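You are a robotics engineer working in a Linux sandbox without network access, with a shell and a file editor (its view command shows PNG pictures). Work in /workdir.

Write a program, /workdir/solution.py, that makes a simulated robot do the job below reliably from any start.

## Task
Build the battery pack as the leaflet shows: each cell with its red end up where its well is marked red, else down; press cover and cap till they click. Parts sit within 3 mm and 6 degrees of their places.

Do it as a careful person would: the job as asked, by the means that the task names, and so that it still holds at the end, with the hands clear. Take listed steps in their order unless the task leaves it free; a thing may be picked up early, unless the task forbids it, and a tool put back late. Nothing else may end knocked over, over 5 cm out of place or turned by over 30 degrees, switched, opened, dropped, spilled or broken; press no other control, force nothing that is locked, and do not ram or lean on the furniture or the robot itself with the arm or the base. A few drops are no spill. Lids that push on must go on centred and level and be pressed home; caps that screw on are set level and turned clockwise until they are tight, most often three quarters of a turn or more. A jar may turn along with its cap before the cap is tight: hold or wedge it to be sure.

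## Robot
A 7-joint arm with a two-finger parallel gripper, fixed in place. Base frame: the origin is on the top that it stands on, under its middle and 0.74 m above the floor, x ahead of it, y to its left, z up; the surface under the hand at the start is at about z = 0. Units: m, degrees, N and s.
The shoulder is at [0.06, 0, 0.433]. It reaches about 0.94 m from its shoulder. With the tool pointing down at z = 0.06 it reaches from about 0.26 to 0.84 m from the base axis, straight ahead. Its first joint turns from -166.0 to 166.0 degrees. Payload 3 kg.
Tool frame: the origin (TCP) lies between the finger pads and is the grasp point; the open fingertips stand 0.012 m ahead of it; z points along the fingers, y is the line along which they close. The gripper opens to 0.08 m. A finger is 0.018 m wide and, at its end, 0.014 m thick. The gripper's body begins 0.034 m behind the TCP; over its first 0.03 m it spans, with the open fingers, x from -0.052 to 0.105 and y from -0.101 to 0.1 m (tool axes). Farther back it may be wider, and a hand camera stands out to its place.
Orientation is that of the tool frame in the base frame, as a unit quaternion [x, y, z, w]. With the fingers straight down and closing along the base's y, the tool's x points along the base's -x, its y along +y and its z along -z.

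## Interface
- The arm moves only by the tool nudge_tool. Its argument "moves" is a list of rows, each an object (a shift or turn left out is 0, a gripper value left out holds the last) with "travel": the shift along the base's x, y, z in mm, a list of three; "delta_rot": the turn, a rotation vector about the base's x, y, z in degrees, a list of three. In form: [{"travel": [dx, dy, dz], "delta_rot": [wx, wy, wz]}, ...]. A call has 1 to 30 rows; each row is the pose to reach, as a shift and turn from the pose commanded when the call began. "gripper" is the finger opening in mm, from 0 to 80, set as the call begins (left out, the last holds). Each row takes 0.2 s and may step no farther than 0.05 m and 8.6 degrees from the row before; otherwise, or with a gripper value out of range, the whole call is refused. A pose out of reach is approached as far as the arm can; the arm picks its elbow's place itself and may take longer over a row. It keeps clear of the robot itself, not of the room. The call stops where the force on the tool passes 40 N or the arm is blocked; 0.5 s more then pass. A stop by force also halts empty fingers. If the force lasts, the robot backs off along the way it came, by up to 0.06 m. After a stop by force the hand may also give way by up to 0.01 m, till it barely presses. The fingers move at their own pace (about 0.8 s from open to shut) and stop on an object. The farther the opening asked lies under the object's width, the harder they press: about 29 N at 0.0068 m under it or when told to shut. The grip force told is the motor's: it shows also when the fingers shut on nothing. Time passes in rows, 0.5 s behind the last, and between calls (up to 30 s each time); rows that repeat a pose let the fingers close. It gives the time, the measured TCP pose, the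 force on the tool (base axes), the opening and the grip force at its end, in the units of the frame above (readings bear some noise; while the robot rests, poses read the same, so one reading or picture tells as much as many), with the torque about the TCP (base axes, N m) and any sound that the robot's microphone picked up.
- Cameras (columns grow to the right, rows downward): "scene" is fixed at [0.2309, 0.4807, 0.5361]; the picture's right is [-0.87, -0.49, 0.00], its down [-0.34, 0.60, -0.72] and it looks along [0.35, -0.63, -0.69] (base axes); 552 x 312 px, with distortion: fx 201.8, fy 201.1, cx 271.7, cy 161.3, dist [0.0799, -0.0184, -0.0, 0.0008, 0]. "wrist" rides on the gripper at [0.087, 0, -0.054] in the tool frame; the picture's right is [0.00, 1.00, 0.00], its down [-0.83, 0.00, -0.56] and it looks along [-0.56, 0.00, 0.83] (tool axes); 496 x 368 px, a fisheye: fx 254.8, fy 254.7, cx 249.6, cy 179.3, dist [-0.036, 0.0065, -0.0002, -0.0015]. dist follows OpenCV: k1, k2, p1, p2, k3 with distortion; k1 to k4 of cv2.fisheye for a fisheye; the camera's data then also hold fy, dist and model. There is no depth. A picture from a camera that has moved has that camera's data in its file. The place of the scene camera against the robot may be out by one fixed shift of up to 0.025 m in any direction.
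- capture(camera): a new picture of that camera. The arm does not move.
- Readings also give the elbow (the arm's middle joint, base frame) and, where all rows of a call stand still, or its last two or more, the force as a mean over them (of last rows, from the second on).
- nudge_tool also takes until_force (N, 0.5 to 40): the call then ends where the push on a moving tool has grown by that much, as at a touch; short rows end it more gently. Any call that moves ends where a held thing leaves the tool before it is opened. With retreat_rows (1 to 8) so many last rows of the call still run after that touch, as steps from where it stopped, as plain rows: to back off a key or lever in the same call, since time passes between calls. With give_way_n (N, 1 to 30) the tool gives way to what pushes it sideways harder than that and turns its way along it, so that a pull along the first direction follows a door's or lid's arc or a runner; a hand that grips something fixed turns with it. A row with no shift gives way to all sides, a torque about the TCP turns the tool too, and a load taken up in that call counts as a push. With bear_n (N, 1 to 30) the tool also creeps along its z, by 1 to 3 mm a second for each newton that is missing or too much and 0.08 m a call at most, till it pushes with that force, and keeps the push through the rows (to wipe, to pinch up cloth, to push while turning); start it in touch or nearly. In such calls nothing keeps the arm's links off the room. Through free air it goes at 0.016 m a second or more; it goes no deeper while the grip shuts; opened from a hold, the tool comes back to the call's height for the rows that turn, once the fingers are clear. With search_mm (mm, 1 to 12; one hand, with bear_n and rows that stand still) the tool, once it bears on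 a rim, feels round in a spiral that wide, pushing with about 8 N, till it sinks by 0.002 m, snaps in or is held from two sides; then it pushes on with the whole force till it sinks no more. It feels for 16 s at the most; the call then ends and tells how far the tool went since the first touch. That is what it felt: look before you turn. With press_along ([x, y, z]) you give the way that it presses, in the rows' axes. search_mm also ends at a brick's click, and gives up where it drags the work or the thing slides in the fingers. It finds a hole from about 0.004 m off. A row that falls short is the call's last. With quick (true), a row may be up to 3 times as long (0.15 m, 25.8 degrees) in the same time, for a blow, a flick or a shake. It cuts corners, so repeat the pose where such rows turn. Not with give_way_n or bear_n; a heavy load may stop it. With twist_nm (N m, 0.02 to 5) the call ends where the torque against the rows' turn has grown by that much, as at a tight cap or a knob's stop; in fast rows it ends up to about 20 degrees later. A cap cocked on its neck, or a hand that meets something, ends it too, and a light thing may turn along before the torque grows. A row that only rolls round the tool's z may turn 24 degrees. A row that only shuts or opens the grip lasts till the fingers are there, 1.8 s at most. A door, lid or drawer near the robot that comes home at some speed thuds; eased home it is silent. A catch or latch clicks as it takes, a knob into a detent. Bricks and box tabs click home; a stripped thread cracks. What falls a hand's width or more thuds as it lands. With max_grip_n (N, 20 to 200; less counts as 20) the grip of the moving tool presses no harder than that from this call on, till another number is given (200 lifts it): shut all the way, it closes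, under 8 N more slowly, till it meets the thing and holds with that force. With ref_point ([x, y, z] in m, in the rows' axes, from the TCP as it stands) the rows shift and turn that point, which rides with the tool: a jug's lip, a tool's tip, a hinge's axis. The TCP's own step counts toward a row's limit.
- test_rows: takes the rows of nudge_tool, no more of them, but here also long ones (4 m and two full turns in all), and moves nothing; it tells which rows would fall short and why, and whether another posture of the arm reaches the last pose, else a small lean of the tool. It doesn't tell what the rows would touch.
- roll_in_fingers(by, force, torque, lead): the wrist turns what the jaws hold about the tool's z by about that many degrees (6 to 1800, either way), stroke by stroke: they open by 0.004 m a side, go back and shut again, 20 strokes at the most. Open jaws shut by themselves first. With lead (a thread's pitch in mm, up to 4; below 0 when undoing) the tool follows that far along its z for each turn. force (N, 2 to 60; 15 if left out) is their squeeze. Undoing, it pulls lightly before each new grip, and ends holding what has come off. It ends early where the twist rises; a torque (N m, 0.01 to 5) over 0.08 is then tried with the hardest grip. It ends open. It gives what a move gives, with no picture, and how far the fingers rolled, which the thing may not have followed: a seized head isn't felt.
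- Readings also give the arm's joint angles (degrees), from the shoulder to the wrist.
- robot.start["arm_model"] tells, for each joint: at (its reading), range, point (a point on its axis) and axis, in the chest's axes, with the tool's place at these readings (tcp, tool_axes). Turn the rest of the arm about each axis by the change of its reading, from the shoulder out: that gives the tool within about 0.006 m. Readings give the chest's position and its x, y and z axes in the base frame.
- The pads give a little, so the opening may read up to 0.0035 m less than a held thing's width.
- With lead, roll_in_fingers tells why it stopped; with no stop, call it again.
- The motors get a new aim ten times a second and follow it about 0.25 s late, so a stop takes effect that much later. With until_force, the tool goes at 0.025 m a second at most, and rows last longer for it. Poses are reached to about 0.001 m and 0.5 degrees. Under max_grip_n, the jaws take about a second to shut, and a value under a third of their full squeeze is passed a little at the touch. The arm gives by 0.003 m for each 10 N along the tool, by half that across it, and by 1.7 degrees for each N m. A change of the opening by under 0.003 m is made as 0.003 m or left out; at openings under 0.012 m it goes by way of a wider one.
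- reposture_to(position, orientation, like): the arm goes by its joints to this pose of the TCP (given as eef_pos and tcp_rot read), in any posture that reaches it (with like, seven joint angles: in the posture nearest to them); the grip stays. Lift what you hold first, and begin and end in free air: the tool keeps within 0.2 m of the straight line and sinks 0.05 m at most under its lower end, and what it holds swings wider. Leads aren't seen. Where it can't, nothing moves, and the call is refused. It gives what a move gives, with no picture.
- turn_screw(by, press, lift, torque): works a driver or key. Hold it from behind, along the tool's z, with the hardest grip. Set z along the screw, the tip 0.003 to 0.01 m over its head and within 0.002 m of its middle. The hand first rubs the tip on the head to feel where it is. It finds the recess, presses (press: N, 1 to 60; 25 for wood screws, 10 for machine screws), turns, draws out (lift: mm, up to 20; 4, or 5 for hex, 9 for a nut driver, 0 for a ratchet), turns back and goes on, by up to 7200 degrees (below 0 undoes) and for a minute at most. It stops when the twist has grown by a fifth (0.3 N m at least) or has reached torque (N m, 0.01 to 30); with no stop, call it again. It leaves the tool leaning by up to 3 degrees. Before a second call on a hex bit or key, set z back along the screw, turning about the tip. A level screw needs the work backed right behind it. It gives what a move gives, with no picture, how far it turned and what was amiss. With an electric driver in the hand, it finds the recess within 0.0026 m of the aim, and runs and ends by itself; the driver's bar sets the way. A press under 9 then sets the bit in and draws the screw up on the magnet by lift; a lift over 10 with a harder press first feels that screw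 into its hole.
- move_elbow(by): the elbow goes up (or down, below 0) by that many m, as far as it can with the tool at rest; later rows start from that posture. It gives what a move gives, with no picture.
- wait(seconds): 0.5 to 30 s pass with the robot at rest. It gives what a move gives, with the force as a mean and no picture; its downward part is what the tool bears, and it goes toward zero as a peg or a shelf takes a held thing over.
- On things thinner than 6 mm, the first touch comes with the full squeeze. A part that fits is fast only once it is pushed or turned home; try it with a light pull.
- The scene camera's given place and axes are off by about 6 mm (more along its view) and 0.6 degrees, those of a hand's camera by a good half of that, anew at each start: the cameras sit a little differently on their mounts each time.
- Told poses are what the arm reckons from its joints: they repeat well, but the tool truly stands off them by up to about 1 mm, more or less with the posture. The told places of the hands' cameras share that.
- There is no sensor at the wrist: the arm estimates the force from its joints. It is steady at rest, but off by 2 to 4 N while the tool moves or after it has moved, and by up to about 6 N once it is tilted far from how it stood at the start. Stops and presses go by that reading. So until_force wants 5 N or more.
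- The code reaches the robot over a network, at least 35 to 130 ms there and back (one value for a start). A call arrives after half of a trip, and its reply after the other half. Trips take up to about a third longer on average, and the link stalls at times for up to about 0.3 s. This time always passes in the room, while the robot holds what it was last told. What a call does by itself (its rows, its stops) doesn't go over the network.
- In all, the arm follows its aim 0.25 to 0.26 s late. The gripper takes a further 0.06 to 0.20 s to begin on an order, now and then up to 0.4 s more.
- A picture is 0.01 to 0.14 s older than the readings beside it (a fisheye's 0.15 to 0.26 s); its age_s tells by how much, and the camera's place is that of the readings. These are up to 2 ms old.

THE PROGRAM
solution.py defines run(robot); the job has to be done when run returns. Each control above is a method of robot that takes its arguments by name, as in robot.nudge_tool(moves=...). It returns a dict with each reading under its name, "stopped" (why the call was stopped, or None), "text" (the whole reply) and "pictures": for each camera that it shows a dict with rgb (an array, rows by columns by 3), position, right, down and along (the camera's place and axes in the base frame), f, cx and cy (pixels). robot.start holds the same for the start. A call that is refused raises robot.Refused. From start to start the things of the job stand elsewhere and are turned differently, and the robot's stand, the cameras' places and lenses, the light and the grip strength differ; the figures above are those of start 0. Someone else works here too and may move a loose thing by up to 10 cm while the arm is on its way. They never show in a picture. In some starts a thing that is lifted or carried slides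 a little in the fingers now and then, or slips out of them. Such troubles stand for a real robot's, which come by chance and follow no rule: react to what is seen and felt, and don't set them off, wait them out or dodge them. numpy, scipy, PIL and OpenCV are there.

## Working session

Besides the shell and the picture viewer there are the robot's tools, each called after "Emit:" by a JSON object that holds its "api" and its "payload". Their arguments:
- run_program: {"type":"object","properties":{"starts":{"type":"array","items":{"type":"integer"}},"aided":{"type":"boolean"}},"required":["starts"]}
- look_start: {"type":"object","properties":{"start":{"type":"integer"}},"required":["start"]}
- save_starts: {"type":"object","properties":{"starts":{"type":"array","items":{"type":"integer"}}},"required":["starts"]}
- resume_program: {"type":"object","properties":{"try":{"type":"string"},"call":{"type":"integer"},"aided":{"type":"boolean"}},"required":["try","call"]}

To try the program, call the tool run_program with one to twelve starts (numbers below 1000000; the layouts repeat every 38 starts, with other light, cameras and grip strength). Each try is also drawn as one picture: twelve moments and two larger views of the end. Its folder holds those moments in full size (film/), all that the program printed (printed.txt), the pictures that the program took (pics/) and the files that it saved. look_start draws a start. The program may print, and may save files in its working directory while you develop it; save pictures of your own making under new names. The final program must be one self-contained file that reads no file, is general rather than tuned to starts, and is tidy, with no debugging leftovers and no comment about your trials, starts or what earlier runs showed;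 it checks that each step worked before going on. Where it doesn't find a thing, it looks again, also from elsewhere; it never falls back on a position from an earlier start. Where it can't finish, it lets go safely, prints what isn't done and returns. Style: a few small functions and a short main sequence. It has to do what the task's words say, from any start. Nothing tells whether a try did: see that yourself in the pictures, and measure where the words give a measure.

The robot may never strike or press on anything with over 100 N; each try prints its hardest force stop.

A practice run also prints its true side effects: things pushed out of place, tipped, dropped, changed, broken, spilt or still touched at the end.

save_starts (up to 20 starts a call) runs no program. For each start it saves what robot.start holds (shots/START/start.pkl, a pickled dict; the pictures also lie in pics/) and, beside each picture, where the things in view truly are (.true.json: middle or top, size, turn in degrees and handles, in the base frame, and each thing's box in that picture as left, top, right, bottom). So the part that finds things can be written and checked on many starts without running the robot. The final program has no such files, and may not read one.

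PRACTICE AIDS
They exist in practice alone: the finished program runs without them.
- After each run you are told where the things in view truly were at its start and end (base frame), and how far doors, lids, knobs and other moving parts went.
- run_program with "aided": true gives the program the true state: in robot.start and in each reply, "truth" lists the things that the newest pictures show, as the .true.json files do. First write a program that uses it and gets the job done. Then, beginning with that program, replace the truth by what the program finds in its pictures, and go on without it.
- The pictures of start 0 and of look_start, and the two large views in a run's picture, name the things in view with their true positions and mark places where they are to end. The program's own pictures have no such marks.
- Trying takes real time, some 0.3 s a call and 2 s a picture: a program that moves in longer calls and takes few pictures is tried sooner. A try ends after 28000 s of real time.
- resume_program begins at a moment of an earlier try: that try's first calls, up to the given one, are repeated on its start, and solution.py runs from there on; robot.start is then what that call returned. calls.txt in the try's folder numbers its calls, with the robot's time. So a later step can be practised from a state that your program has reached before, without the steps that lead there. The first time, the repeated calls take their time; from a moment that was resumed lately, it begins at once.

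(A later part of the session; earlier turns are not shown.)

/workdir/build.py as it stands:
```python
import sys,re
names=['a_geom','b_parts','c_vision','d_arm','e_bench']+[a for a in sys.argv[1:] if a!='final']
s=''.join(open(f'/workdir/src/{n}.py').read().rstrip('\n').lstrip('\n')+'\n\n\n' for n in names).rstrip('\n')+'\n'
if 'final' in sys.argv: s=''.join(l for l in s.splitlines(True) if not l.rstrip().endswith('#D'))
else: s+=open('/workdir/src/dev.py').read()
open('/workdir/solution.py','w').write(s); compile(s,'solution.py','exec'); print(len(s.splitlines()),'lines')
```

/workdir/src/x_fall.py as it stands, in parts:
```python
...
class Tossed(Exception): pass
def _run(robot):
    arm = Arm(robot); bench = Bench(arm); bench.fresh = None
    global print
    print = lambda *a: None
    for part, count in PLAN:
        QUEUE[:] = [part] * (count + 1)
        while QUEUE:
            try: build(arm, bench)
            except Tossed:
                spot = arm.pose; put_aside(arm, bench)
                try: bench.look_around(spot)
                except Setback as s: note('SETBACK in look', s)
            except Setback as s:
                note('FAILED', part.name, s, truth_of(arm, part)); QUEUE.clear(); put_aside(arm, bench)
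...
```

Emit:
{"api": "run_program", "payload": {"starts": [101,104], "aided": true}}

```text
start 101: the program ran to its end; ended at 33 s after 27 calls; force stops 0; side effects: none; picture: runs/034_start101/film.png
truly, at the start (base frame, m): cell spacer middle [0.053, 0.341, 0.026], turned -36.0 degrees; battery cell middle [0.304, 0.013, 0.022], turned 132.0 degrees; battery cell middle [0.191, 0.289, 0.027], turned 176.0 degrees; battery cell middle [0.348, 0.392, 0.022], turned -37.0 degrees; battery cell middle [0.241, 0.23, 0.027], turned 176.0 degrees; battery cell middle [0.545, 0.179, 0.027], turned 177.0 degrees; battery cell middle [0.514, 0.025, 0.022], turned -8.0 degrees; battery cell middle [0.547, 0.233, 0.027], turned 177.0 degrees; battery cell middle [0.597, 0.281, 0.022], turned 40.0 degrees; link board middle [0.43, 0.149, 0.023], turned -171.0 degrees; battery cover middle [0.62, 0.376, 0.036], turned -41.0 degrees; terminal cap middle [0.221, 0.416, 0.008], turned 179.0 degrees; battery case middle [0.413, 0.25, 0.021], turned 0.0 degrees; cell stand middle [0.573, 0.204, 0.009], turned -3.0 degrees; cell stand middle [0.216, 0.259, 0.009], turned -4.0 degrees
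truly, at the end (base frame, m): cell spacer middle [0.053, 0.341, 0.026], turned -36.0 degrees; battery cell middle [0.304, 0.013, 0.022], turned 132.0 degrees; battery cell middle [0.191, 0.289, 0.027], turned 176.0 degrees; battery cell middle [0.348, 0.392, 0.022], turned -37.0 degrees; battery cell middle [0.241, 0.23, 0.027], turned 176.0 degrees; battery cell middle [0.545, 0.179, 0.027], turned 177.0 degrees; battery cell middle [0.547, 0.233, 0.027], turned 177.0 degrees; battery cell middle [0.597, 0.281, 0.022], turned 40.0 degrees; link board middle [0.43, 0.149, 0.023], turned -171.0 degrees; battery cover middle [0.62, 0.376, 0.036], turned -41.0 degrees; terminal cap middle [0.221, 0.416, 0.008], turned 179.0 degrees; battery case middle [0.413, 0.25, 0.021], turned 0.0 degrees; cell stand middle [0.573, 0.204, 0.009], turned -3.0 degrees; cell stand middle [0.216, 0.259, 0.009], turned -4.0 degrees; battery pack leaflet middle [0.41, 0.574, 0.133], turned -2.0 degrees; upper drill shell middle [0.803, 0.27, 0.015], turned 0.0 degrees
AttributeError: 'Bench' object has no attribute 'fresh'

start 104: the program ran to its end; ended at 36 s after 27 calls; force stops 0; side effects: none; picture: runs/034_start104/film.png
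truly, at the start (base frame, m): cell spacer middle [0.248, 0.388, 0.026], turned -70.0 degrees; battery cell middle [0.182, 0.195, 0.027], turned -166.0 degrees; battery cell middle [0.169, 0.247, 0.027], turned -166.0 degrees; battery cell middle [0.362, 0.143, 0.022], turned -32.0 degrees; battery cell middle [0.234, 0.208, 0.027], turned -166.0 degrees; battery cell middle [0.446, 0.096, 0.027], turned 145.0 degrees; battery cell middle [0.602, 0.061, 0.022], turned 167.0 degrees; battery cell middle [0.476, 0.141, 0.027], turned 145.0 degrees; battery cell middle [0.679, 0.224, 0.022], turned -166.0 degrees; link board middle [0.397, 0.388, 0.023], turned -133.0 degrees; battery cover middle [0.607, 0.371, 0.036], turned 41.0 degrees; terminal cap middle [0.263, 0.082, 0.008], turned 108.0 degrees; cell stand middle [0.483, 0.103, 0.009], turned -35.0 degrees; battery case middle [0.413, 0.25, 0.021], turned 0.0 degrees
truly, at the end (base frame, m): cell spacer middle [0.248, 0.388, 0.026], turned -70.0 degrees; battery cell middle [0.182, 0.195, 0.027], turned -166.0 degrees; battery cell middle [0.169, 0.247, 0.027], turned -166.0 degrees; battery cell middle [0.362, 0.143, 0.022], turned -32.0 degrees; battery cell middle [0.234, 0.208, 0.027], turned -166.0 degrees; battery cell middle [0.476, 0.141, 0.027], turned 145.0 degrees; battery cell middle [0.679, 0.224, 0.022], turned -166.0 degrees; link board middle [0.397, 0.388, 0.023], turned -133.0 degrees; battery cover middle [0.607, 0.371, 0.036], turned 41.0 degrees; terminal cap middle [0.263, 0.082, 0.008], turned 108.0 degrees; battery case middle [0.413, 0.25, 0.021], turned 0.0 degrees; cell stand middle [0.483, 0.103, 0.009], turned -35.0 degrees; cell stand middle [0.202, 0.227, 0.009], turned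 14.0 degrees; battery pack leaflet middle [0.41, 0.574, 0.133], turned 0.0 degrees; upper drill shell middle [0.803, 0.271, 0.015], turned 0.0 degrees
AttributeError: 'Bench' object has no attribute 'fresh'
```

```bash
cd /workdir; sed -i 's/^def _run(robot):/def run(robot):/' src/x_fall.py; python build.py f_job x_fall
```

```text
1365 lines
```

Emit:
{"api": "run_program", "payload": {"starts": [101,104], "aided": true}}

```text
start 101: the program ran to its end; ended at 3100 s after 1108 calls; force stops 0; side effects: bp cap on the floor; picture: runs/035_start101/film.png
truly, at the start (base frame, m): cell spacer middle [0.053, 0.341, 0.026], turned -36.0 degrees; battery cell middle [0.304, 0.013, 0.022], turned 132.0 degrees; battery cell middle [0.191, 0.289, 0.027], turned 176.0 degrees; battery cell middle [0.348, 0.392, 0.022], turned -37.0 degrees; battery cell middle [0.241, 0.23, 0.027], turned 176.0 degrees; battery cell middle [0.545, 0.179, 0.027], turned 177.0 degrees; battery cell middle [0.514, 0.025, 0.022], turned -8.0 degrees; battery cell middle [0.547, 0.233, 0.027], turned 177.0 degrees; battery cell middle [0.597, 0.281, 0.022], turned 40.0 degrees; link board middle [0.43, 0.149, 0.023], turned -171.0 degrees; battery cover middle [0.62, 0.376, 0.036], turned -41.0 degrees; terminal cap middle [0.221, 0.416, 0.008], turned 179.0 degrees; battery case middle [0.413, 0.25, 0.021], turned 0.0 degrees; cell stand middle [0.573, 0.204, 0.009], turned -3.0 degrees; cell stand middle [0.216, 0.259, 0.009], turned -4.0 degrees
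truly, at the end (base frame, m): cell spacer middle [0.387, 0.104, 0.021], turned -174.0 degrees; battery cell middle [0.304, 0.013, 0.022], turned 132.0 degrees; battery cell middle [0.191, 0.289, 0.027], turned 176.0 degrees; battery cell middle [0.35, 0.393, 0.022], turned -38.0 degrees; battery cell middle [0.241, 0.231, 0.027], turned 176.0 degrees; battery cell middle [0.545, 0.179, 0.027], turned 177.0 degrees; battery cell middle [0.514, 0.025, 0.022], turned -8.0 degrees; battery cell middle [0.547, 0.233, 0.027], turned 177.0 degrees; battery cell middle [0.597, 0.281, 0.022], turned 40.0 degrees; link board middle [0.461, 0.049, 0.023], turned 58.0 degrees; battery cover middle [0.231, 0.408, 0.036], turned 30.0 degrees; battery case middle [0.413, 0.249, 0.021], turned 0.0 degrees; cell stand middle [0.573, 0.204, 0.009], turned -3.0 degrees; cell stand middle [0.216, 0.26, 0.009], turned -4.0 degrees; battery pack leaflet middle [0.411, 0.575, 0.133], turned -2.0 degrees; upper drill shell middle [0.803, 0.27, 0.015], turned 0.0 degrees

start 104: the program ran to its end; ended at 2527 s after 876 calls; force stops 0; side effects: none; picture: runs/035_start104/film.png
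truly, at the start (base frame, m): cell spacer middle [0.248, 0.388, 0.026], turned -70.0 degrees; battery cell middle [0.182, 0.195, 0.027], turned -166.0 degrees; battery cell middle [0.169, 0.247, 0.027], turned -166.0 degrees; battery cell middle [0.362, 0.143, 0.022], turned -32.0 degrees; battery cell middle [0.234, 0.208, 0.027], turned -166.0 degrees; battery cell middle [0.446, 0.096, 0.027], turned 145.0 degrees; battery cell middle [0.602, 0.061, 0.022], turned 167.0 degrees; battery cell middle [0.476, 0.141, 0.027], turned 145.0 degrees; battery cell middle [0.679, 0.224, 0.022], turned -166.0 degrees; link board middle [0.397, 0.388, 0.023], turned -133.0 degrees; battery cover middle [0.607, 0.371, 0.036], turned 41.0 degrees; terminal cap middle [0.263, 0.082, 0.008], turned 108.0 degrees; cell stand middle [0.483, 0.103, 0.009], turned -35.0 degrees; battery case middle [0.413, 0.25, 0.021], turned 0.0 degrees
truly, at the end (base frame, m): cell spacer middle [0.4, 0.362, 0.026], turned -90.0 degrees; battery cell middle [0.182, 0.195, 0.027], turned -166.0 degrees; battery cell middle [0.169, 0.247, 0.027], turned -166.0 degrees; battery cell middle [0.362, 0.143, 0.022], turned -32.0 degrees; battery cell middle [0.234, 0.208, 0.027], turned -166.0 degrees; link board middle [0.251, 0.064, 0.016], turned -167.0 degrees; battery cover middle [0.585, 0.233, 0.036], turned -30.0 degrees; terminal cap middle [0.38, 0.257, 0.022], turned 102.0 degrees; battery case middle [0.412, 0.251, 0.021], turned 0.0 degrees; battery pack leaflet middle [0.41, 0.574, 0.133], turned 0.0 degrees; cell stand middle [0.202, 0.227, 0.009], turned 14.0 degrees; cell stand middle [0.483, 0.103, 0.009], turned -35.0 degrees; upper drill shell middle [0.803, 0.271, 0.015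], turned 0.0 degrees
```

```bash
cd /workdir; ls; ls runs | tail -8; grep -E "DROP|LANDED|RECOVERED|FAILED|draw|SETBACK" runs/035_start*/notes.txt | cut -c1-260
```

```text
M1.pkl
brief.py
build.py
dv.py
e1.py
e2.py
e3.py
e4.py
e5.py
ed.py
explore_lib.py
m2.py
meas.pkl
meas.py
meas2.py
meas3.py
mont.py
moved.py
n.sh
o1.txt
o2.txt
p1.py
p2.py
p3.py
p4.py
pics
runs
shots
show.py
solution.py
src
src_v1
src_v2
src_v3
src_v4
start0
summ.py
t1.py
t10.py
t11.py
t12.py
t13.py
t14.py
t15.py
t16.py
t17.py
t18.py
t19.py
t2.py
t20.py
t21.py
t22.py
t23.py
t24.py
t25.py
t26.py
t27.py
t28.py
t29.py
t3.py
t30.py
t31.py
t32.py
t33.py
t34.py
t35.py
t36.py
t37.py
t38.py
t39.py
t4.py
t40.py
t41.py
t5.py
t6.py
t7.py
t8.py
t9.py
v
vis0.py
wells.pkl
033_start116
033_start117
033_start118
033_start119
034_start101
034_start104
035_start101
035_start104
runs/035_start101/notes.txt:[12] RECOVERED cap ([0.221, 0.416, 0.008], 179.0, 0)
runs/035_start101/notes.txt:[12] DROP cap [330.8, 250.8, 111.5, 71.1, 20.0, -35.9]
runs/035_start101/notes.txt:[15] LANDED cap ([0.282, 0.317, 0.016], -133.0, 153)
runs/035_start101/notes.txt:[18] RECOVERED cap ([0.281, 0.318, 0.016], -131.0, 154)
runs/035_start101/notes.txt:[18] DROP cap [290.3, 158.9, 99.8, 157.2, 35.2, 20.9]
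runs/035_start101/notes.txt:[21] LANDED cap ([0.36, 0.124, 0.019], -127.0, 90)
runs/035_start101/notes.txt:[27] SETBACK the cap is not where it was seen [373.3, 340.7, 108.9, -0.8, -0.1, -179.7]
runs/035_start101/notes.txt:[31] SETBACK the cap is not where it was seen [460.3, 158.6, 103.9, -171.9, -16.3, 175.2]
runs/035_start101/notes.txt:[45] SETBACK the cap is not where it was seen [301.4, 364.6, 51.1, 29.1, 39.6, 179.9]
runs/035_start101/notes.txt:[49] SETBACK the cap is not where it was seen [406.2, 228.8, 159.3, -76.1, 27.2, -176.7]
runs/035_start101/notes.txt:[61]   draw cap [384.0, 342.6, 18.5, 90.4, 0.0, -90.0] [42. 42.  0.] ([376.5, 342.6, 48.5, 90.0, 0.0, 0.0], np.float64(0.007908379379702169))
runs/035_start101/notes.txt:[61] SETBACK the hand could not get at the cap [418.5, 385.5, 49.0, -90.0, 0.0, 179.7]
runs/035_start101/notes.txt:[65] SETBACK the cap is not where it was seen [259.8, 289.1, 146.0, -94.3, 0.6, -171.4]
runs/035_start101/notes.txt:[73]   draw cap [368.9, 342.6, 18.5, -90.6, 0.0, -90.0] [42. 42.  0.] ([376.4, 342.5, 48.5, 90.0, 0.0, 0.0], np.float64(0.007922451391065266))
runs/035_start101/notes.txt:[73] SETBACK the hand could not get at the cap [418.7, 384.9, 49.2, -89.8, 0.1, 179.8]
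runs/035_start101/notes.txt:[78] SETBACK the cap is not where it was seen [526.3, 235.2, 70.0, 176.8, 10.1, -166.7]
runs/035_start101/notes.txt:[82] SETBACK the cap is not where it was seen [421.9, 388.9, 111.7, -121.0, -16.5, 167.1]
runs/035_start101/notes.txt:[86] SETBACK the cap is not where it was seen [525.9, 237.9, 128.7, -2.9, -9.6, 165.8]
runs/035_start101/notes.txt:[101] RECOVERED cap ([0.23, 0.407, 0.008], 91.0, 0)
runs/035_start101/notes.txt:[101] DROP cap [532.3, 92.8, 112.5, 145.9, 39.1, 15.0]
runs/035_start101/notes.txt:[104] LANDED cap ([0.626, -0.112, -0.732], 119.0, 180)
runs/035_start101/notes.txt:[110] SETBACK the cap is not where it was seen [530.3, 467.0, 81.9, -108.1, 9.1, -167.6]
runs/035_start101/notes.txt:[114] SETBACK the cap is not where it was seen [426.5, 344.3, 154.1, -90.7, -44.4, 177.1]
runs/035_start101/notes.txt:[125] SETBACK no cap was found [566.0, 322.5, 270.0, -57.5, -20.0, 179.9]
runs/035_start101/notes.txt:[136] SETBACK no cap was found [566.1, 322.5, 270.4, -57.6, -20.2, -179.7]
runs/035_start101/notes.txt:[147] SETBACK no cap was found [566.4, 322.6, 270.0, -57.4, -20.4, -179.9]
runs/035_start101/notes.txt:[151] SETBACK the cap is not where it was seen [464.1, 182.5, 122.1, -173.5, -2.4, 154.2]
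runs/035_start101/notes.txt:[154]   draw cap [308.7, 41.0, 44.5, -106.3, 27.6, -87.6] [58. 16.  0.] ([317.0, 45.2, 80.3, 60.0, 0.0, 0.0], np.float64(0.7414920044574462))
runs/035_start101/notes.txt:[154] SETBACK the hand could not get at the cap [374.5, 60.1, 39.2, -120.1, -0.1, 179.9]
runs/035_start101/notes.txt:[159] SETBACK the cap is not where it was seen [444.6, 236.5, 57.3, -92.9, -4.6, -177.4]
runs/035_start101/notes.txt:[163] SETBACK the cap is not where it was seen [518.3, 458.8, 149.5, -89.9, -5.3, 178.5]
runs/035_start101/notes.txt:[167] SETBACK the cap is not where it was seen [458.5, 318.3, 123.2, -81.8, -5.2, -171.3]
runs/035_start101/notes.txt:[167] FAILED cap the cap is not where it was seen ([0.626, -0.112, -0.732], 119.0, 180)
runs/035_start101/notes.txt:[170] RECOVERED cover ([0.62, 0.376, 0.036], -41.0, 0)
runs/035_start101/notes.txt:[170] DROP cover [328.4, 267.4, 83.0, -79.7, 1.8, -55.7]
runs/035_start101/notes.txt:[173] LANDED cover ([0.329, 0.32, 0.035], -120.0, 88)
runs/035_start101/notes.txt:[177] SETBACK the hand met something [247.3, 428.4, 92.4, -29.4, 54.7, -179.5]
runs/035_start101/notes.txt:[184] RECOVERED cover ([0.234, 0.407, 0.036], 60.0, 0)
runs/035_start101/notes.txt:[184] DROP cover [151.4, 413.7, 92.1, 0.6, 40.5, -11.7]
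runs/035_start101/notes.txt:[187] LANDED cover ([0.12, 0.393, 0.036], -6.0, 0)
runs/035_start101/notes.txt:[190] RECOVERED cover ([0.12, 0.393, 0.036], -6.0, 0)
runs/035_start101/notes.txt:[190] DROP cover [598.2, 455.0, 68.8, -10.4, 2.9, 45.3]
runs/035_start101/notes.txt:[193] LANDED cover ([0.565, 0.435, 0.036], -1.0, 0)
runs/035_start101/notes.txt:[196] RECOVERED cover ([0.565, 0.436, 0.036], -1.0, 0)
runs/035_start101/notes.txt:[201] RECOVERED link board ([0.43, 0.149, 0.023], -171.0, 0)
runs/035_start101/notes.txt:[201] DROP link board [543.7, 409.2, 69.6, -145.1, -19.3, -36.4]
runs/035_start101/notes.txt:[204] LANDED link board ([0.553, 0.42, 0.023], -137.0, 0)
runs/035_start101/notes.txt:[207] RECOVERED link board ([0.552, 0.421, 0.023], -137.0, 0)
runs/035_start101/notes.txt:[207] DROP link board [637.5, 113.4, 92.2, 107.1, 45.5, -21.2]
runs/035_start101/notes.txt:[210] LANDED link board ([0.686, 0.089, 0.023], 110.0, 0)
runs/035_start101/notes.txt:[213] RECOVERED link board ([0.686, 0.089, 0.023], 111.0, 0)
runs/035_start101/notes.txt:[213] DROP link board [500.3, 345.4, 103.1, 132.5, -48.2, -18.3]
runs/035_start101/notes.txt:[213] SETBACK in look the robot refused: row 3 steps farther than a row can; nothing moved
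runs/035_start101/notes.txt:[213] LANDED link board ([0.686, 0.089, 0.023], 111.0, 0)
runs/035_start101/notes.txt:[220] RECOVERED link board ([0.513, 0.366, 0.023], 103.0, 0)
runs/035_start101/notes.txt:[225] RECOVERED spacer ([0.038, 0.324, 0.026], -50.0, 0)
runs/035_start101/notes.txt:[225] DROP spacer [233.3, 93.1, 95.2, 39.1, 47.5, 26.0]
runs/035_start101/notes.txt:[225] SETBACK in look the robot refused: row 5 steps farther than a row can; nothing moved
runs/035_start101/notes.txt:[225] LANDED spacer ([0.038, 0.324, 0.026], -50.0, 0)
runs/035_start101/notes.txt:[229]   draw spacer [185.3, 165.2, 16.3, 1.0, -0.4, -37.2] [ 52. -30.   0.] ([188.0, 177.6, 69.4, 30.0, 15.0, -0.0], np.float64(1.708049071638982))
runs/035_start101/notes.txt:[229] SETBACK the hand could not get at the spacer [239.3, 147.6, 68.5, -149.8, -15.3, -179.9]
runs/035_start101/notes.txt:[232]   draw spacer [235.6, 134.6, 17.5, 1.6, -0.0, -37.6] [ 52. -30.   0.] ([237.8, 148.0, 70.6, 45.0, 15.0, 0.0], np.float64(0.8888418488552339))
runs/035_start101/notes.txt:[232] SETBACK the hand could not get at the spacer [289.3, 118.0, 68.3, -135.2, -14.9, 179.9]
runs/035_start101/notes.txt:[237] SETBACK the spacer is not where it was seen [285.1, 133.0, 53.8, -88.7, 2.6, -180.0]
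runs/035_start101/notes.txt:[242] SETBACK the spacer is not where it was seen [286.0, 133.2, 54.1, -89.0, 2.5, -179.9]
runs/035_start101/notes.txt:[247] SETBACK the spacer is not where it was seen [286.3, 133.6, 54.3, -89.0, 2.8, 179.9]
runs/035_start101/notes.txt:[250]   draw spacer [286.3, 104.4, 17.4, 1.4, -0.0, -37.4] [60.  0.  0.] ([286.9, 118.7, 70.5, 75.0, 15.0, 0.0], np.float64(0.7762607696088264))
runs/035_start101/notes.txt:[250] SETBACK the hand could not get at the spacer [347.3, 119.2, 58.2, -104.9, -15.2, -179.8]
runs/035_start101/notes.txt:[253]   draw spacer [283.1, 100.9, 17.4, 0.7, -0.0, -37.4] [60.  0.  0.] ([283.9, 115.2, 70.5, 75.0, 15.0, 0.0], np.float64(0.7776197254088586))
runs/035_start101/notes.txt:[253] SETBACK the hand could not get at the spacer [344.4, 115.8, 57.4, -105.3, -14.9, 179.8]
runs/035_start101/notes.txt:[258] SETBACK the spacer is not where it was seen [384.5, 129.6, 54.8, -83.6, 2.4, 180.0]
runs/035_start101/notes.txt:[263] SETBACK the spacer is not where it was seen [384.8, 129.0, 54.8, -83.5, 2.5, -179.9]
runs/035_start101/notes.txt:[268] SETBACK the spacer is not where it was seen [382.7, 130.2, 54.0, -83.4, 12.4, -179.8]
runs/035_start101/notes.txt:[268] FAILED spacer the spacer is not where it was seen ([0.387, 0.104, 0.021], -174.0, 143)
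runs/035_start104/notes.txt:[12] RECOVERED cap ([0.263, 0.082, 0.008], 108.0, 0)
runs/035_start104/notes.txt:[12] DROP cap [376.2, 233.4, 132.4, -67.6, -39.6, 11.6]
runs/035_start104/notes.txt:[15] LANDED cap ([0.388, 0.254, 0.022], 105.0, 0)
runs/035_start104/notes.txt:[17] SETBACK the hand met something over the cap [389.3, 252.4, 42.1, -74.4, 0.7, 177.0]
runs/035_start104/notes.txt:[22] SETBACK the hand met something over the cap [390.3, 252.2, 45.1, -164.5, -3.1, 179.3]
runs/035_start104/notes.txt:[27] SETBACK the hand met something over the cap [388.3, 252.1, 44.8, 15.3, 3.1, -179.3]
runs/035_start104/notes.txt:[30]   draw cap [388.0, 252.8, 14.7, 105.5, -0.9, 3.0] [60.  0.  0.] ([388.8, 252.8, 42.7, 90.0, 0.0, 0.0], np.float64(0.041770705679213024))
runs/035_start104/notes.txt:[30] SETBACK the hand could not get at the cap [448.7, 253.0, 41.0, -88.8, 0.0, -180.0]
runs/035_start104/notes.txt:[35] SETBACK the hand met something over the cap [431.1, 254.3, 45.2, -165.3, -0.2, -178.4]
runs/035_start104/notes.txt:[40] SETBACK the hand met something over the cap [430.9, 256.1, 44.5, 15.6, -0.2, 179.2]
runs/035_start104/notes.txt:[45] SETBACK the hand met something over the cap [432.3, 255.0, 43.9, -75.2, -1.4, -179.8]
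runs/035_start104/notes.txt:[48]   draw cap [431.2, 255.1, 15.1, 104.4, 1.2, 0.1] [-60.   0.   0.] ([431.1, 255.4, 43.1, 90.0, 0.0, 0.0], np.float64(0.03652487323019029))
runs/035_start104/notes.txt:[48] SETBACK the hand could not get at the cap [372.0, 255.5, 41.2, -90.3, -0.2, -179.7]
runs/035_start104/notes.txt:[55]   draw cap [381.7, 256.1, 15.0, 102.2, -1.4, 2.9] [60.  0.  0.] ([382.5, 256.0, 43.0, 75.0, 0.0, 0.0], np.float64(0.02946404121808941))
runs/035_start104/notes.txt:[55] SETBACK the hand could not get at the cap [442.3, 255.8, 41.2, -105.0, 0.1, 179.8]
runs/035_start104/notes.txt:[62]   draw cap [429.7, 256.2, 14.8, 104.1, 0.6, 2.1] [-60.   0.   0.] ([430.2, 256.4, 42.8, 15.0, 0.0, 0.0], np.float64(0.24288930984975363))
runs/035_start104/notes.txt:[62] SETBACK the hand could not get at the cap [370.8, 256.0, 41.4, -165.2, 0.2, -179.9]
runs/035_start104/notes.txt:[62] FAILED cap the hand could not get at the cap ([0.429, 0.257, 0.022], 105.0, 0)
runs/035_start104/notes.txt:[65] RECOVERED cover ([0.608, 0.371, 0.036], 41.0, 0)
runs/035_start104/notes.txt:[65] DROP cover [525.7, 269.2, 109.8, -89.9, 36.3, -6.4]
runs/035_start104/notes.txt:[68] LANDED cover ([0.533, 0.274, 0.036], -85.0, 0)
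runs/035_start104/notes.txt:[71] RECOVERED cover ([0.533, 0.275, 0.036], -85.0, 0)
runs/035_start104/notes.txt:[71] SETBACK the robot refused: row 18 steps farther than a row can; nothing moved [535.6, 247.8, 68.7, -174.8, -0.1, -179.8]
runs/035_start104/notes.txt:[79] RECOVERED cover ([0.584, 0.234, 0.036], -30.0, 0)
runs/035_start104/notes.txt:[79] DROP cover [610.1, 341.9, 53.4, -120.8, -34.3, 10.0]
runs/035_start104/notes.txt:[82] LANDED cover ([0.607, 0.331, 0.036], -115.0, 0)
runs/035_start104/notes.txt:[85] RECOVERED cover ([0.607, 0.331, 0.036], -115.0, 0)
runs/035_start104/notes.txt:[90] RECOVERED link board ([0.397, 0.388, 0.023], -133.0, 0)
runs/035_start104/notes.txt:[90] DROP link board [448.1, 364.6, 64.0, -85.8, -37.1, 17.0]
runs/035_start104/notes.txt:[93] LANDED link board ([0.433, 0.371, 0.023], -81.0, 0)
runs/035_start104/notes.txt:[96] RECOVERED link board ([0.433, 0.372, 0.023], -81.0, 0)
runs/035_start104/notes.txt:[96] DROP link board [365.5, 426.9, 71.6, -102.4, -2.4, -35.9]
runs/035_start104/notes.txt:[99] LANDED link board ([0.344, 0.409, 0.023], -113.0, 0)
runs/035_start104/notes.txt:[102] RECOVERED link board ([0.343, 0.41, 0.023], -113.0, 0)
runs/035_start104/notes.txt:[102] DROP link board [260.5, 91.5, 93.8, -142.0, -49.1, 26.8]
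runs/035_start104/notes.txt:[105] LANDED link board ([0.251, 0.064, 0.016], -167.0, 112)
runs/035_start104/notes.txt:[113] SETBACK no link board was found [567.2, 321.0, 269.9, -57.8, -19.8, 179.7]
runs/035_start104/notes.txt:[124] SETBACK no link board was found [566.7, 320.8, 270.6, -57.9, -19.7, -180.0]
runs/035_start104/notes.txt:[135] SETBACK no link board was found [567.6, 320.9, 270.6, -57.9, -19.8, -179.8]
runs/035_start104/notes.txt:[146] SETBACK no link board was found [567.0, 321.1, 270.4, -57.5, -20.0, 179.9]
runs/035_start104/notes.txt:[157] SETBACK no link board was found [567.9, 321.0, 270.2, -58.1, -19.8, 179.9]
runs/035_start104/notes.txt:[168] SETBACK no link board was found [567.9, 321.1, 270.1, -58.0, -19.4, -179.9]
runs/035_start104/notes.txt:[179] SETBACK no link board was found [568.3, 321.1, 269.8, -57.7, -19.6, 179.9]
runs/035_start104/notes.txt:[190] SETBACK no link board was found [566.5, 320.5, 270.0, -57.9, -20.0, -180.0]
runs/035_start104/notes.txt:[201] SETBACK no link board was found [566.6, 320.6, 270.1, -57.6, -20.0, -179.9]
runs/035_start104/notes.txt:[212] SETBACK no link board was found [567.3, 320.9, 269.9, -57.7, -19.9, -179.6]
runs/035_start104/notes.txt:[212] FAILED link board no link board was found ([0.251, 0.064, 0.016], -167.0, 112)
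runs/035_start104/notes.txt:[215] RECOVERED spacer ([0.248, 0.388, 0.026], -70.0, 0)
runs/035_start104/notes.txt:[215] DROP spacer [257.8, 350.9, 91.8, 1.4, 32.4, -30.2]
runs/035_start104/notes.txt:[218] LANDED spacer ([0.217, 0.355, 0.026], -146.0, 0)
runs/035_start104/notes.txt:[221] RECOVERED spacer ([0.217, 0.355, 0.026], -146.0, 0)
runs/035_start104/notes.txt:[221] DROP spacer [492.7, 414.4, 105.7, 17.4, 50.6, 7.6]
runs/035_start104/notes.txt:[224] LANDED spacer ([0.414, 0.402, 0.026], 175.0, 0)
runs/035_start104/notes.txt:[227] RECOVERED spacer ([0.414, 0.402, 0.026], 175.0, 0)
runs/035_start104/notes.txt:[227] DROP spacer [373.7, 370.5, 93.6, 12.3, 11.0, 34.2]
runs/035_start104/notes.txt:[230] LANDED spacer ([0.373, 0.372, 0.026], -9.0, 0)
runs/035_start104/notes.txt:[233] RECOVERED spacer ([0.373, 0.373, 0.026], -9.0, 0)
```

```bash
cd /workdir; cat src/a_geom.py src/b_parts.py
```

```text
"""Builds the battery pack: spacer, eight cells, link board, cover and cap.

Each part is found by fitting its outline to pictures of the hand's camera, gripped where the hand has most room,
and felt into its place by light touches. A part that was moved, has slid or has fallen is sought and taken anew.
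"""
import contextlib
import itertools
from dataclasses import dataclass, field, replace

import cv2
import numpy as np
from scipy.ndimage import gaussian_filter, gaussian_filter1d, maximum_filter
from scipy.spatial.transform import Rotation

MM = 0.001
DEG = np.pi / 180
inv = np.linalg.inv
norm = np.linalg.norm
RANDOM = np.random.default_rng(0)


# ---------------------------------------------------------------- geometry

def pose(x=0.0, y=0.0, z=0.0, yaw=0.0, pitch=0.0, roll=0.0):
    T = np.eye(4)
    T[:3, :3] = Rotation.from_euler("ZYX", [yaw, pitch, roll]).as_matrix()
    T[:3, 3] = x, y, z
    return T


def numbers(T):
    """The arguments of pose() that give T."""
    return np.r_[T[:3, 3], Rotation.from_matrix(T[:3, :3]).as_euler("ZYX")]


def apply(T, points):
    return points @ T[:3, :3].T + T[:3, 3]


def raised(T, height):
    return pose(z=height) @ T


def apart(A, B):
    """The level distance between two poses."""
    return norm(A[:2, 3] - B[:2, 3])


def wrap(angle):
    return (angle + np.pi) % (2 * np.pi) - np.pi


def tilt(T):
    """The angle between a pose's z and the vertical."""
    return np.arccos(np.clip(T[2, 2], -1, 1))


def box(x, y, z):
    """A solid, from its spans in mm: the pose of its middle and its half sizes."""
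    spans = np.array([x, y, z]) * MM
    return pose(*spans.mean(1)), abs(spans[:, 1] - spans[:, 0]) / 2


def moved(T, solids):
    return [(T @ middle, half) for middle, half in solids]


def hidden(points, eye, solids):
    """Which points lie behind a solid, seen from the eye."""
    behind = np.zeros(len(points), bool)
    for middle, half in solids:
        a, b = apply(inv(middle), eye), apply(inv(middle), points)
        t = (np.array([-half, half])[:, None] - a) / (b - a + 1e-12)
        enter, leave = t.min(0).max(1), t.max(0).min(1)
        behind |= (enter < leave) & (enter < 0.99) & (leave > 0)
    return behind


def gap(points, solids):
    """The least distance from the points to the solids; below zero inside one."""
    least = 1.0
    for middle, half in solids:
        d = abs(apply(inv(middle), points)) - half
        least = min(least, (norm(np.maximum(d, 0), axis=1) + np.minimum(d.max(1), 0)).min())
    return least


def lattice(solids, step=0.01):
    """Points that fill the solids."""
    return np.concatenate([
        apply(middle, np.array(list(itertools.product(*[np.linspace(-h, h, int(2 * h / step) + 2) for h in half]))))
        for middle, half in solids])


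# ---------------------------------------------------------------- the parts

DOWN = np.diag([-1.0, 1, -1, 1])    # the tool's pose when it points straight down

# A tint is a mix of red, green and blue that is higher inside an outline than outside it.
BRIGHT = np.full(3, 1 / 3)
RED = np.array([1, -1, 0])
ORANGE = np.array([1, -0.5, -0.3])
WARM = np.array([1, 0, -1])
NOT_GREEN = np.array([0.6, -1, 0.5])


def loop(x, y, z, length, width, radius, tint):
    """Edge points round a level, rounded rectangle (mm); each has a place, a normal, a tangent and a tint."""
    angle = (np.arange(65) + 0.5) * np.pi / 32
    ring = np.c_[np.cos(angle), np.sin(angle)]
    line = np.sign(ring) * [length / 2 - radius, width / 2 - radius] + radius * ring
    arc = np.r_[0, np.cumsum(norm(np.diff(line, axis=0), axis=1))]
    at = np.linspace(0, arc[-1], int(2.5 * arc[-1] ** 0.6), endpoint=False)
    xy, out = (np.c_[np.interp(at, arc, v[:, 0]), np.interp(at, arc, v[:, 1]), 0 * at] for v in (line, ring))
    return np.stack([(xy + [x, y, z]) * MM, out, np.cross([0, 0, 1], out), 0 * out + tint], 1)


def disc(x, y, z, radius, tint):
    return loop(x, y, z, 2 * radius, 2 * radius, radius, tint)


def line(start, end, out, tint):
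    """Edge points along a straight line (mm)."""
    points = np.linspace(start, end, int(norm(np.subtract(end, start)) / 12) + 2) * MM
    return np.stack([points] + [0 * points + v for v in (out, points[-1] - points[0], tint)], 1)


def walls(length, width, thickness, height):
    """Four solids that stand round a hollow (mm)."""
    x, y = length / 2, width / 2
    return [solid for s in (-1, 1) for solid in (box((2 - x, x - 2), (s * y, s * (y - thickness)), (0, height)),
                                                 box((s * x, s * (x - thickness)), (2 - y, y - 2), (0, height)))]


@dataclass
class Grasp:
    tool: np.ndarray        # the tool's pose in the part's frame
    width: float            # the part's width between the pads
    cost: float = 0         # how much less welcome it is than others


def grips(x, z, widths, cost=0):
    """Grasps at a point of a part (mm), for each turn of the hand (degrees) and the part's width that way (mm)."""
    return [Grasp(pose(x * MM, 0, z * MM, yaw * DEG, lean * DEG) @ DOWN, width * MM, cost)
            for yaw, width in widths.items() for lean in (0, 15, -15, 30, 45)]


def slants(x, y, z, turn, leans, width):
    """Grasps at a point of a part (mm) that lean from its top towards -x, or turned from there (degrees)."""
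    return [Grasp(pose(x * MM, y * MM, z * MM, turn * DEG, -lean * DEG) @ pose(yaw=yaw) @ DOWN, width * MM)
            for lean in leans for yaw in (0, np.pi)]


def lying(height, pitch=0, roll=0):
    """A part's pose on the table, with its origin at a height (mm)."""
    return pose(z=height * MM, pitch=pitch * DEG, roll=roll * DEG)


@dataclass(eq=False)
class Part:
    """A thing in its own frame: the origin is under its middle, x points to the latch end."""
    name: str
    marks: list             # outlines on its faces: holes, labels, contacts
    prisms: list            # the outline of a top, and the heights (mm) at which its wall ends or changes colour
    solids: list
    turns: int              # in how many turns it looks the same; 0 for a cell
    grasps: list = field(default_factory=list)
    entry: float = 0        # how far above its seat it first meets the pack
    drop: float = 0         # how far above its seat it is let go, to keep the fingers off its neighbours
    floor: float = None     # the height at which cells stand in its holes
    clicks: bool = False
    rests: list = field(default_factory=list)       # the poses in which it may lie when it has fallen over
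    tumbling: list = field(default_factory=list)    # the grasps that serve to stand it up again, by way of those

    def turned(self, T):
        """The poses that look the same as T. The first of a tilted cell has its x to the ground."""
        count = self.turns or 12
        if not self.turns and tilt(T) > 4 * DEG:
            T, count = pose(*T[:3, 3], np.arctan2(T[1, 2], T[0, 2]), tilt(T)), 24
        return [T @ pose(yaw=yaw) for yaw in np.linspace(0, 2 * np.pi, count, endpoint=False)]

    def outline(self, eye):
        """The marks, and the silhouette as seen from the eye, which has no tint."""
        edges = list(self.marks)
        for top, feet in self.prisms:
            top = top * [[1], [1], [1], [0]]
            facing = ((eye - top[:, 0]) * top[:, 1]).sum(1) > 0
            edges.append(top[facing != (eye[2] > top[0, 0, 2])])
            for foot in feet:
                edges.append(top[facing | (foot == feet[-1] and eye[2] < foot * MM)])
                edges[-1][:, 0, 2] = foot * MM
            for corner in top[facing != np.roll(facing, 1)]:
                heights = np.arange(feet[-1] * MM + 0.003, corner[0, 2] - 0.002, 0.003)
                edges.append(np.tile(corner, (len(heights), 1, 1)))
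                edges[-1][:, 0, 2], edges[-1][:, 2] = heights, [0, 0, 1]
        return np.concatenate(edges)

    def skyline(self, rest=None):
        """The level edges that show from above, of the part upright or in a pose of rest."""
        if rest is None:
            return np.concatenate(self.marks + [top for top, _ in self.prisms if top[0, 3].any()])
        eye, solids = np.array([0, 0, 9.0]), moved(rest, self.solids)
        point, _, along, _ = self.outline(apply(inv(rest), eye)).transpose(1, 0, 2)
        point, across = apply(rest, point), np.cross([0, 0, 1], along @ rest[:3, :3].T)
        across /= norm(across, axis=1)[:, None] + 1e-9
        left, right = (hidden(point + 0.006 * way - [0, 0, 0.1], eye, solids) for way in (-across, across))
        point[:, 2] = np.round(point[:, 2] / 0.008) * 0.008
        edges = np.stack([point, across * (1.0 * left - right)[:, None], across, 0 * point + NOT_GREEN], 1)
        return edges[(left != right) & ~hidden(point + [0, 0, 0.005], eye, solids)]


WELLS = [(x, y) for x in (-39, -13, 13, 39) for y in (-13, 13)]
FLOOR, RIM, CELL_HEIGHT = 14.3 * MM, 32 * MM, 43 * MM

CASE = Part(
    "case",
    marks=[disc(x, y, FLOOR / MM, 9, np.array([1, -0.3, 0])) for x, y in WELLS] + [loop(0, 0, 20, 163.4, 103.3, 6, RED)],
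    prisms=[(loop(0, 0, RIM / MM, 118, 66, 8.5, -WARM), [20])],
    solids=[box((-80, 80), (-50, 50), (0, 13))] + walls(162, 102, 16, 19) + walls(117, 65, 2, 31), turns=2)
SPACER = Part(
    "spacer",
    marks=[disc(x, y, 30.2, 11.65, -BRIGHT) for x, y in WELLS],
    prisms=[(loop(0, 0, 30.2, 109.7, 57.7, 7.4, BRIGHT), [0])],
    solids=[box((-53, 53), (-27, 27), (1, 29))] + [box((x - 2.2, x + 2.2), (-2.2, 2.2), (29, 51)) for x in (-26, 0, 26)],
    turns=2, grasps=grips(0, 33, {0: 58}) + grips(0, 45, {90: 56.4}, 2), entry=RIM - FLOOR, floor=0,
    rests=[lying(28.8, roll=-90)], tumbling=slants(0, 0, 47, 90, (40, 50, 70, 90), 56.4))
RED_CELL = Part(
    "red-up cell",
    marks=[disc(0, 0, 43, 4.3, -RED)],
    prisms=[(disc(0, 0, 42, 11.15, RED), [35.3, 0.2])],
    solids=[solid for yaw in (0, 60, 120) for solid in moved(pose(yaw=yaw * DEG), [box((-9.4, 9.4), (-5.4, 5.4), (1, 42))])],
    turns=0, grasps=grips(0, 44, {0: 22}), entry=30.2 * MM, drop=14 * MM, rests=[lying(11, 90), lying(43, 180)],
    tumbling=slants(-5.5, 0, 36, 0, (40, 60), 22) + slants(-5.5, 0, 7, 0, (120, 140), 22)
    + slants(-5.5, 0, 21.5, 0, (70, 90, 110), 22) + slants(0, 0, -1, 0, (180,), 22)
    + [Grasp(pose(-5.5 * MM, 0, 21.5 * MM, pitch=-90 * DEG) @ pose(yaw=yaw * DEG) @ DOWN, 43 * MM) for yaw in (90, 270)])
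WHITE_CELL = replace(
    RED_CELL, name="white-up cell",
    marks=[disc(0, 0, 43, 9.3, NOT_GREEN)],
    prisms=[(disc(0, 0, 42, 11.15, np.zeros(3)), [7, 0.5])])
BOARD = Part(
    "link board",
    marks=[disc(x, 0, 2.4, 2.7, -ORANGE) for x in (-26, 0)]
    + [loop(x, y, 2.4, 24.2, 8.2, 0.3, -WARM) for x in (-26, 1) for y in (-15, 15)]
    + [loop(x, 0, 46.2, 4.2, 12.2, 0.3, WARM) for x in (21, 31)],
    prisms=[(loop(0, 0, 2.4, 104.2, 52.2, 8.6, RED), [0])],
    solids=[box((-50, 50), (-24, 24), (0.5, 1.5)), box((15, 37), (-9.5, 9.5), (2, 45))],
    turns=1, grasps=grips(26, 42, {0: 18, 90: 21, 180: 18, 270: 21}), entry=8 * MM,
    rests=[lying(height, roll=side * roll) for side in (-1, 1) for height, roll in ((24.4, 110.5), (11, 25))],
    tumbling=[grasp for side in (-1, 1) for grasp in slants(26, -8 * side, 36, 90 * side, (60, 70, 90), 21)])
COVER = Part(
    "cover",
    marks=[loop(-25.2, 0, 38.7, 50.3, 40.3, 0.3, BRIGHT), loop(26, 0, 71.8, 25.8, 21.8, 0.3, -BRIGHT)],
    prisms=[(loop(0, 0, 38.7, 118, 66, 8.6, NOT_GREEN), [0]), (loop(26, 0, 71.8, 33.8, 29.7, 5.7, BRIGHT), [38.7])],
    solids=[box((-56, 56), (-30, 30), (1, 38)), box((10.5, 41.5), (-13, 13), (38, 71))],
    turns=1, grasps=grips(26, 68, {0: 30, 90: 34, 180: 30, 270: 34}), entry=12.5 * MM, clicks=True,
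    rests=[lying(33, roll=-90), lying(33, roll=90)],
    tumbling=[grasp for side in (-1, 1) for grasp in slants(26, -5 * side, 64, 90 * side, (40, 55, 70, 90), 34)])
CAP = Part(
    "cap", marks=[],
    prisms=[(loop(0, 0, 14.8, 41, 37, 8.1, ORANGE), [0])],
    solids=[box((-18, 18), (-16, 16), (1, 14))],
    turns=2, grasps=grips(0, 17, {0: 37, 90: 41}), entry=11.5 * MM, clicks=True,
    rests=[lying(20.5, 90), lying(18.5, roll=-90), lying(14.8, 180)],
    tumbling=[grasp for x, y, turn, width in ((-13, 0, 0, 37), (0, -11, 90, 41)) for grasp in
              slants(x, y, 17, turn, (50,), width) + slants(x, y, -2.2, turn, (130,), width)
              + slants(x, y, 7.4, turn, (90,), width) + slants(0, 0, -2.2, turn, (150, 180), width)])
HOLLOW = Part("hollow of the cap", marks=[loop(0, 0, 0, 35.9, 31.9, 5.5, -BRIGHT)], prisms=[], solids=[], turns=2)
STAND = Part(
    "cell stand",
    marks=[disc(x, y, 17, 12, -BRIGHT) for x in (-27, 27) for y in (-27, 27)],
    prisms=[(loop(0, 0, 17, 100, 100, 6, RED), [0])],
    solids=[box((-48, 48), (-48, 48), (0, 16.5))], turns=4, floor=5 * MM)
LEAFLET = Part(
    "leaflet",
    marks=[line((-210, 0, 6), (210, 0, 6), (0, -1, 0), BRIGHT)]
    + [line((s * 210, 6, 16), (s * 210, 60, 110), (s, 0, 0), BRIGHT) for s in (-1, 1)],
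    prisms=[], solids=moved(pose(roll=60 * DEG), [box((-209, 209), (6, 305), (-30, 2))]), turns=1)
TABLE = box((-2000, 2000), (-2000, 2000), (-100, -0.5))
CELLS = RED_CELL, WHITE_CELL
SUPPLY = {STAND: 2, SPACER: 1, COVER: 1, BOARD: 1, RED_CELL: 4, WHITE_CELL: 4, CAP: 1}
```

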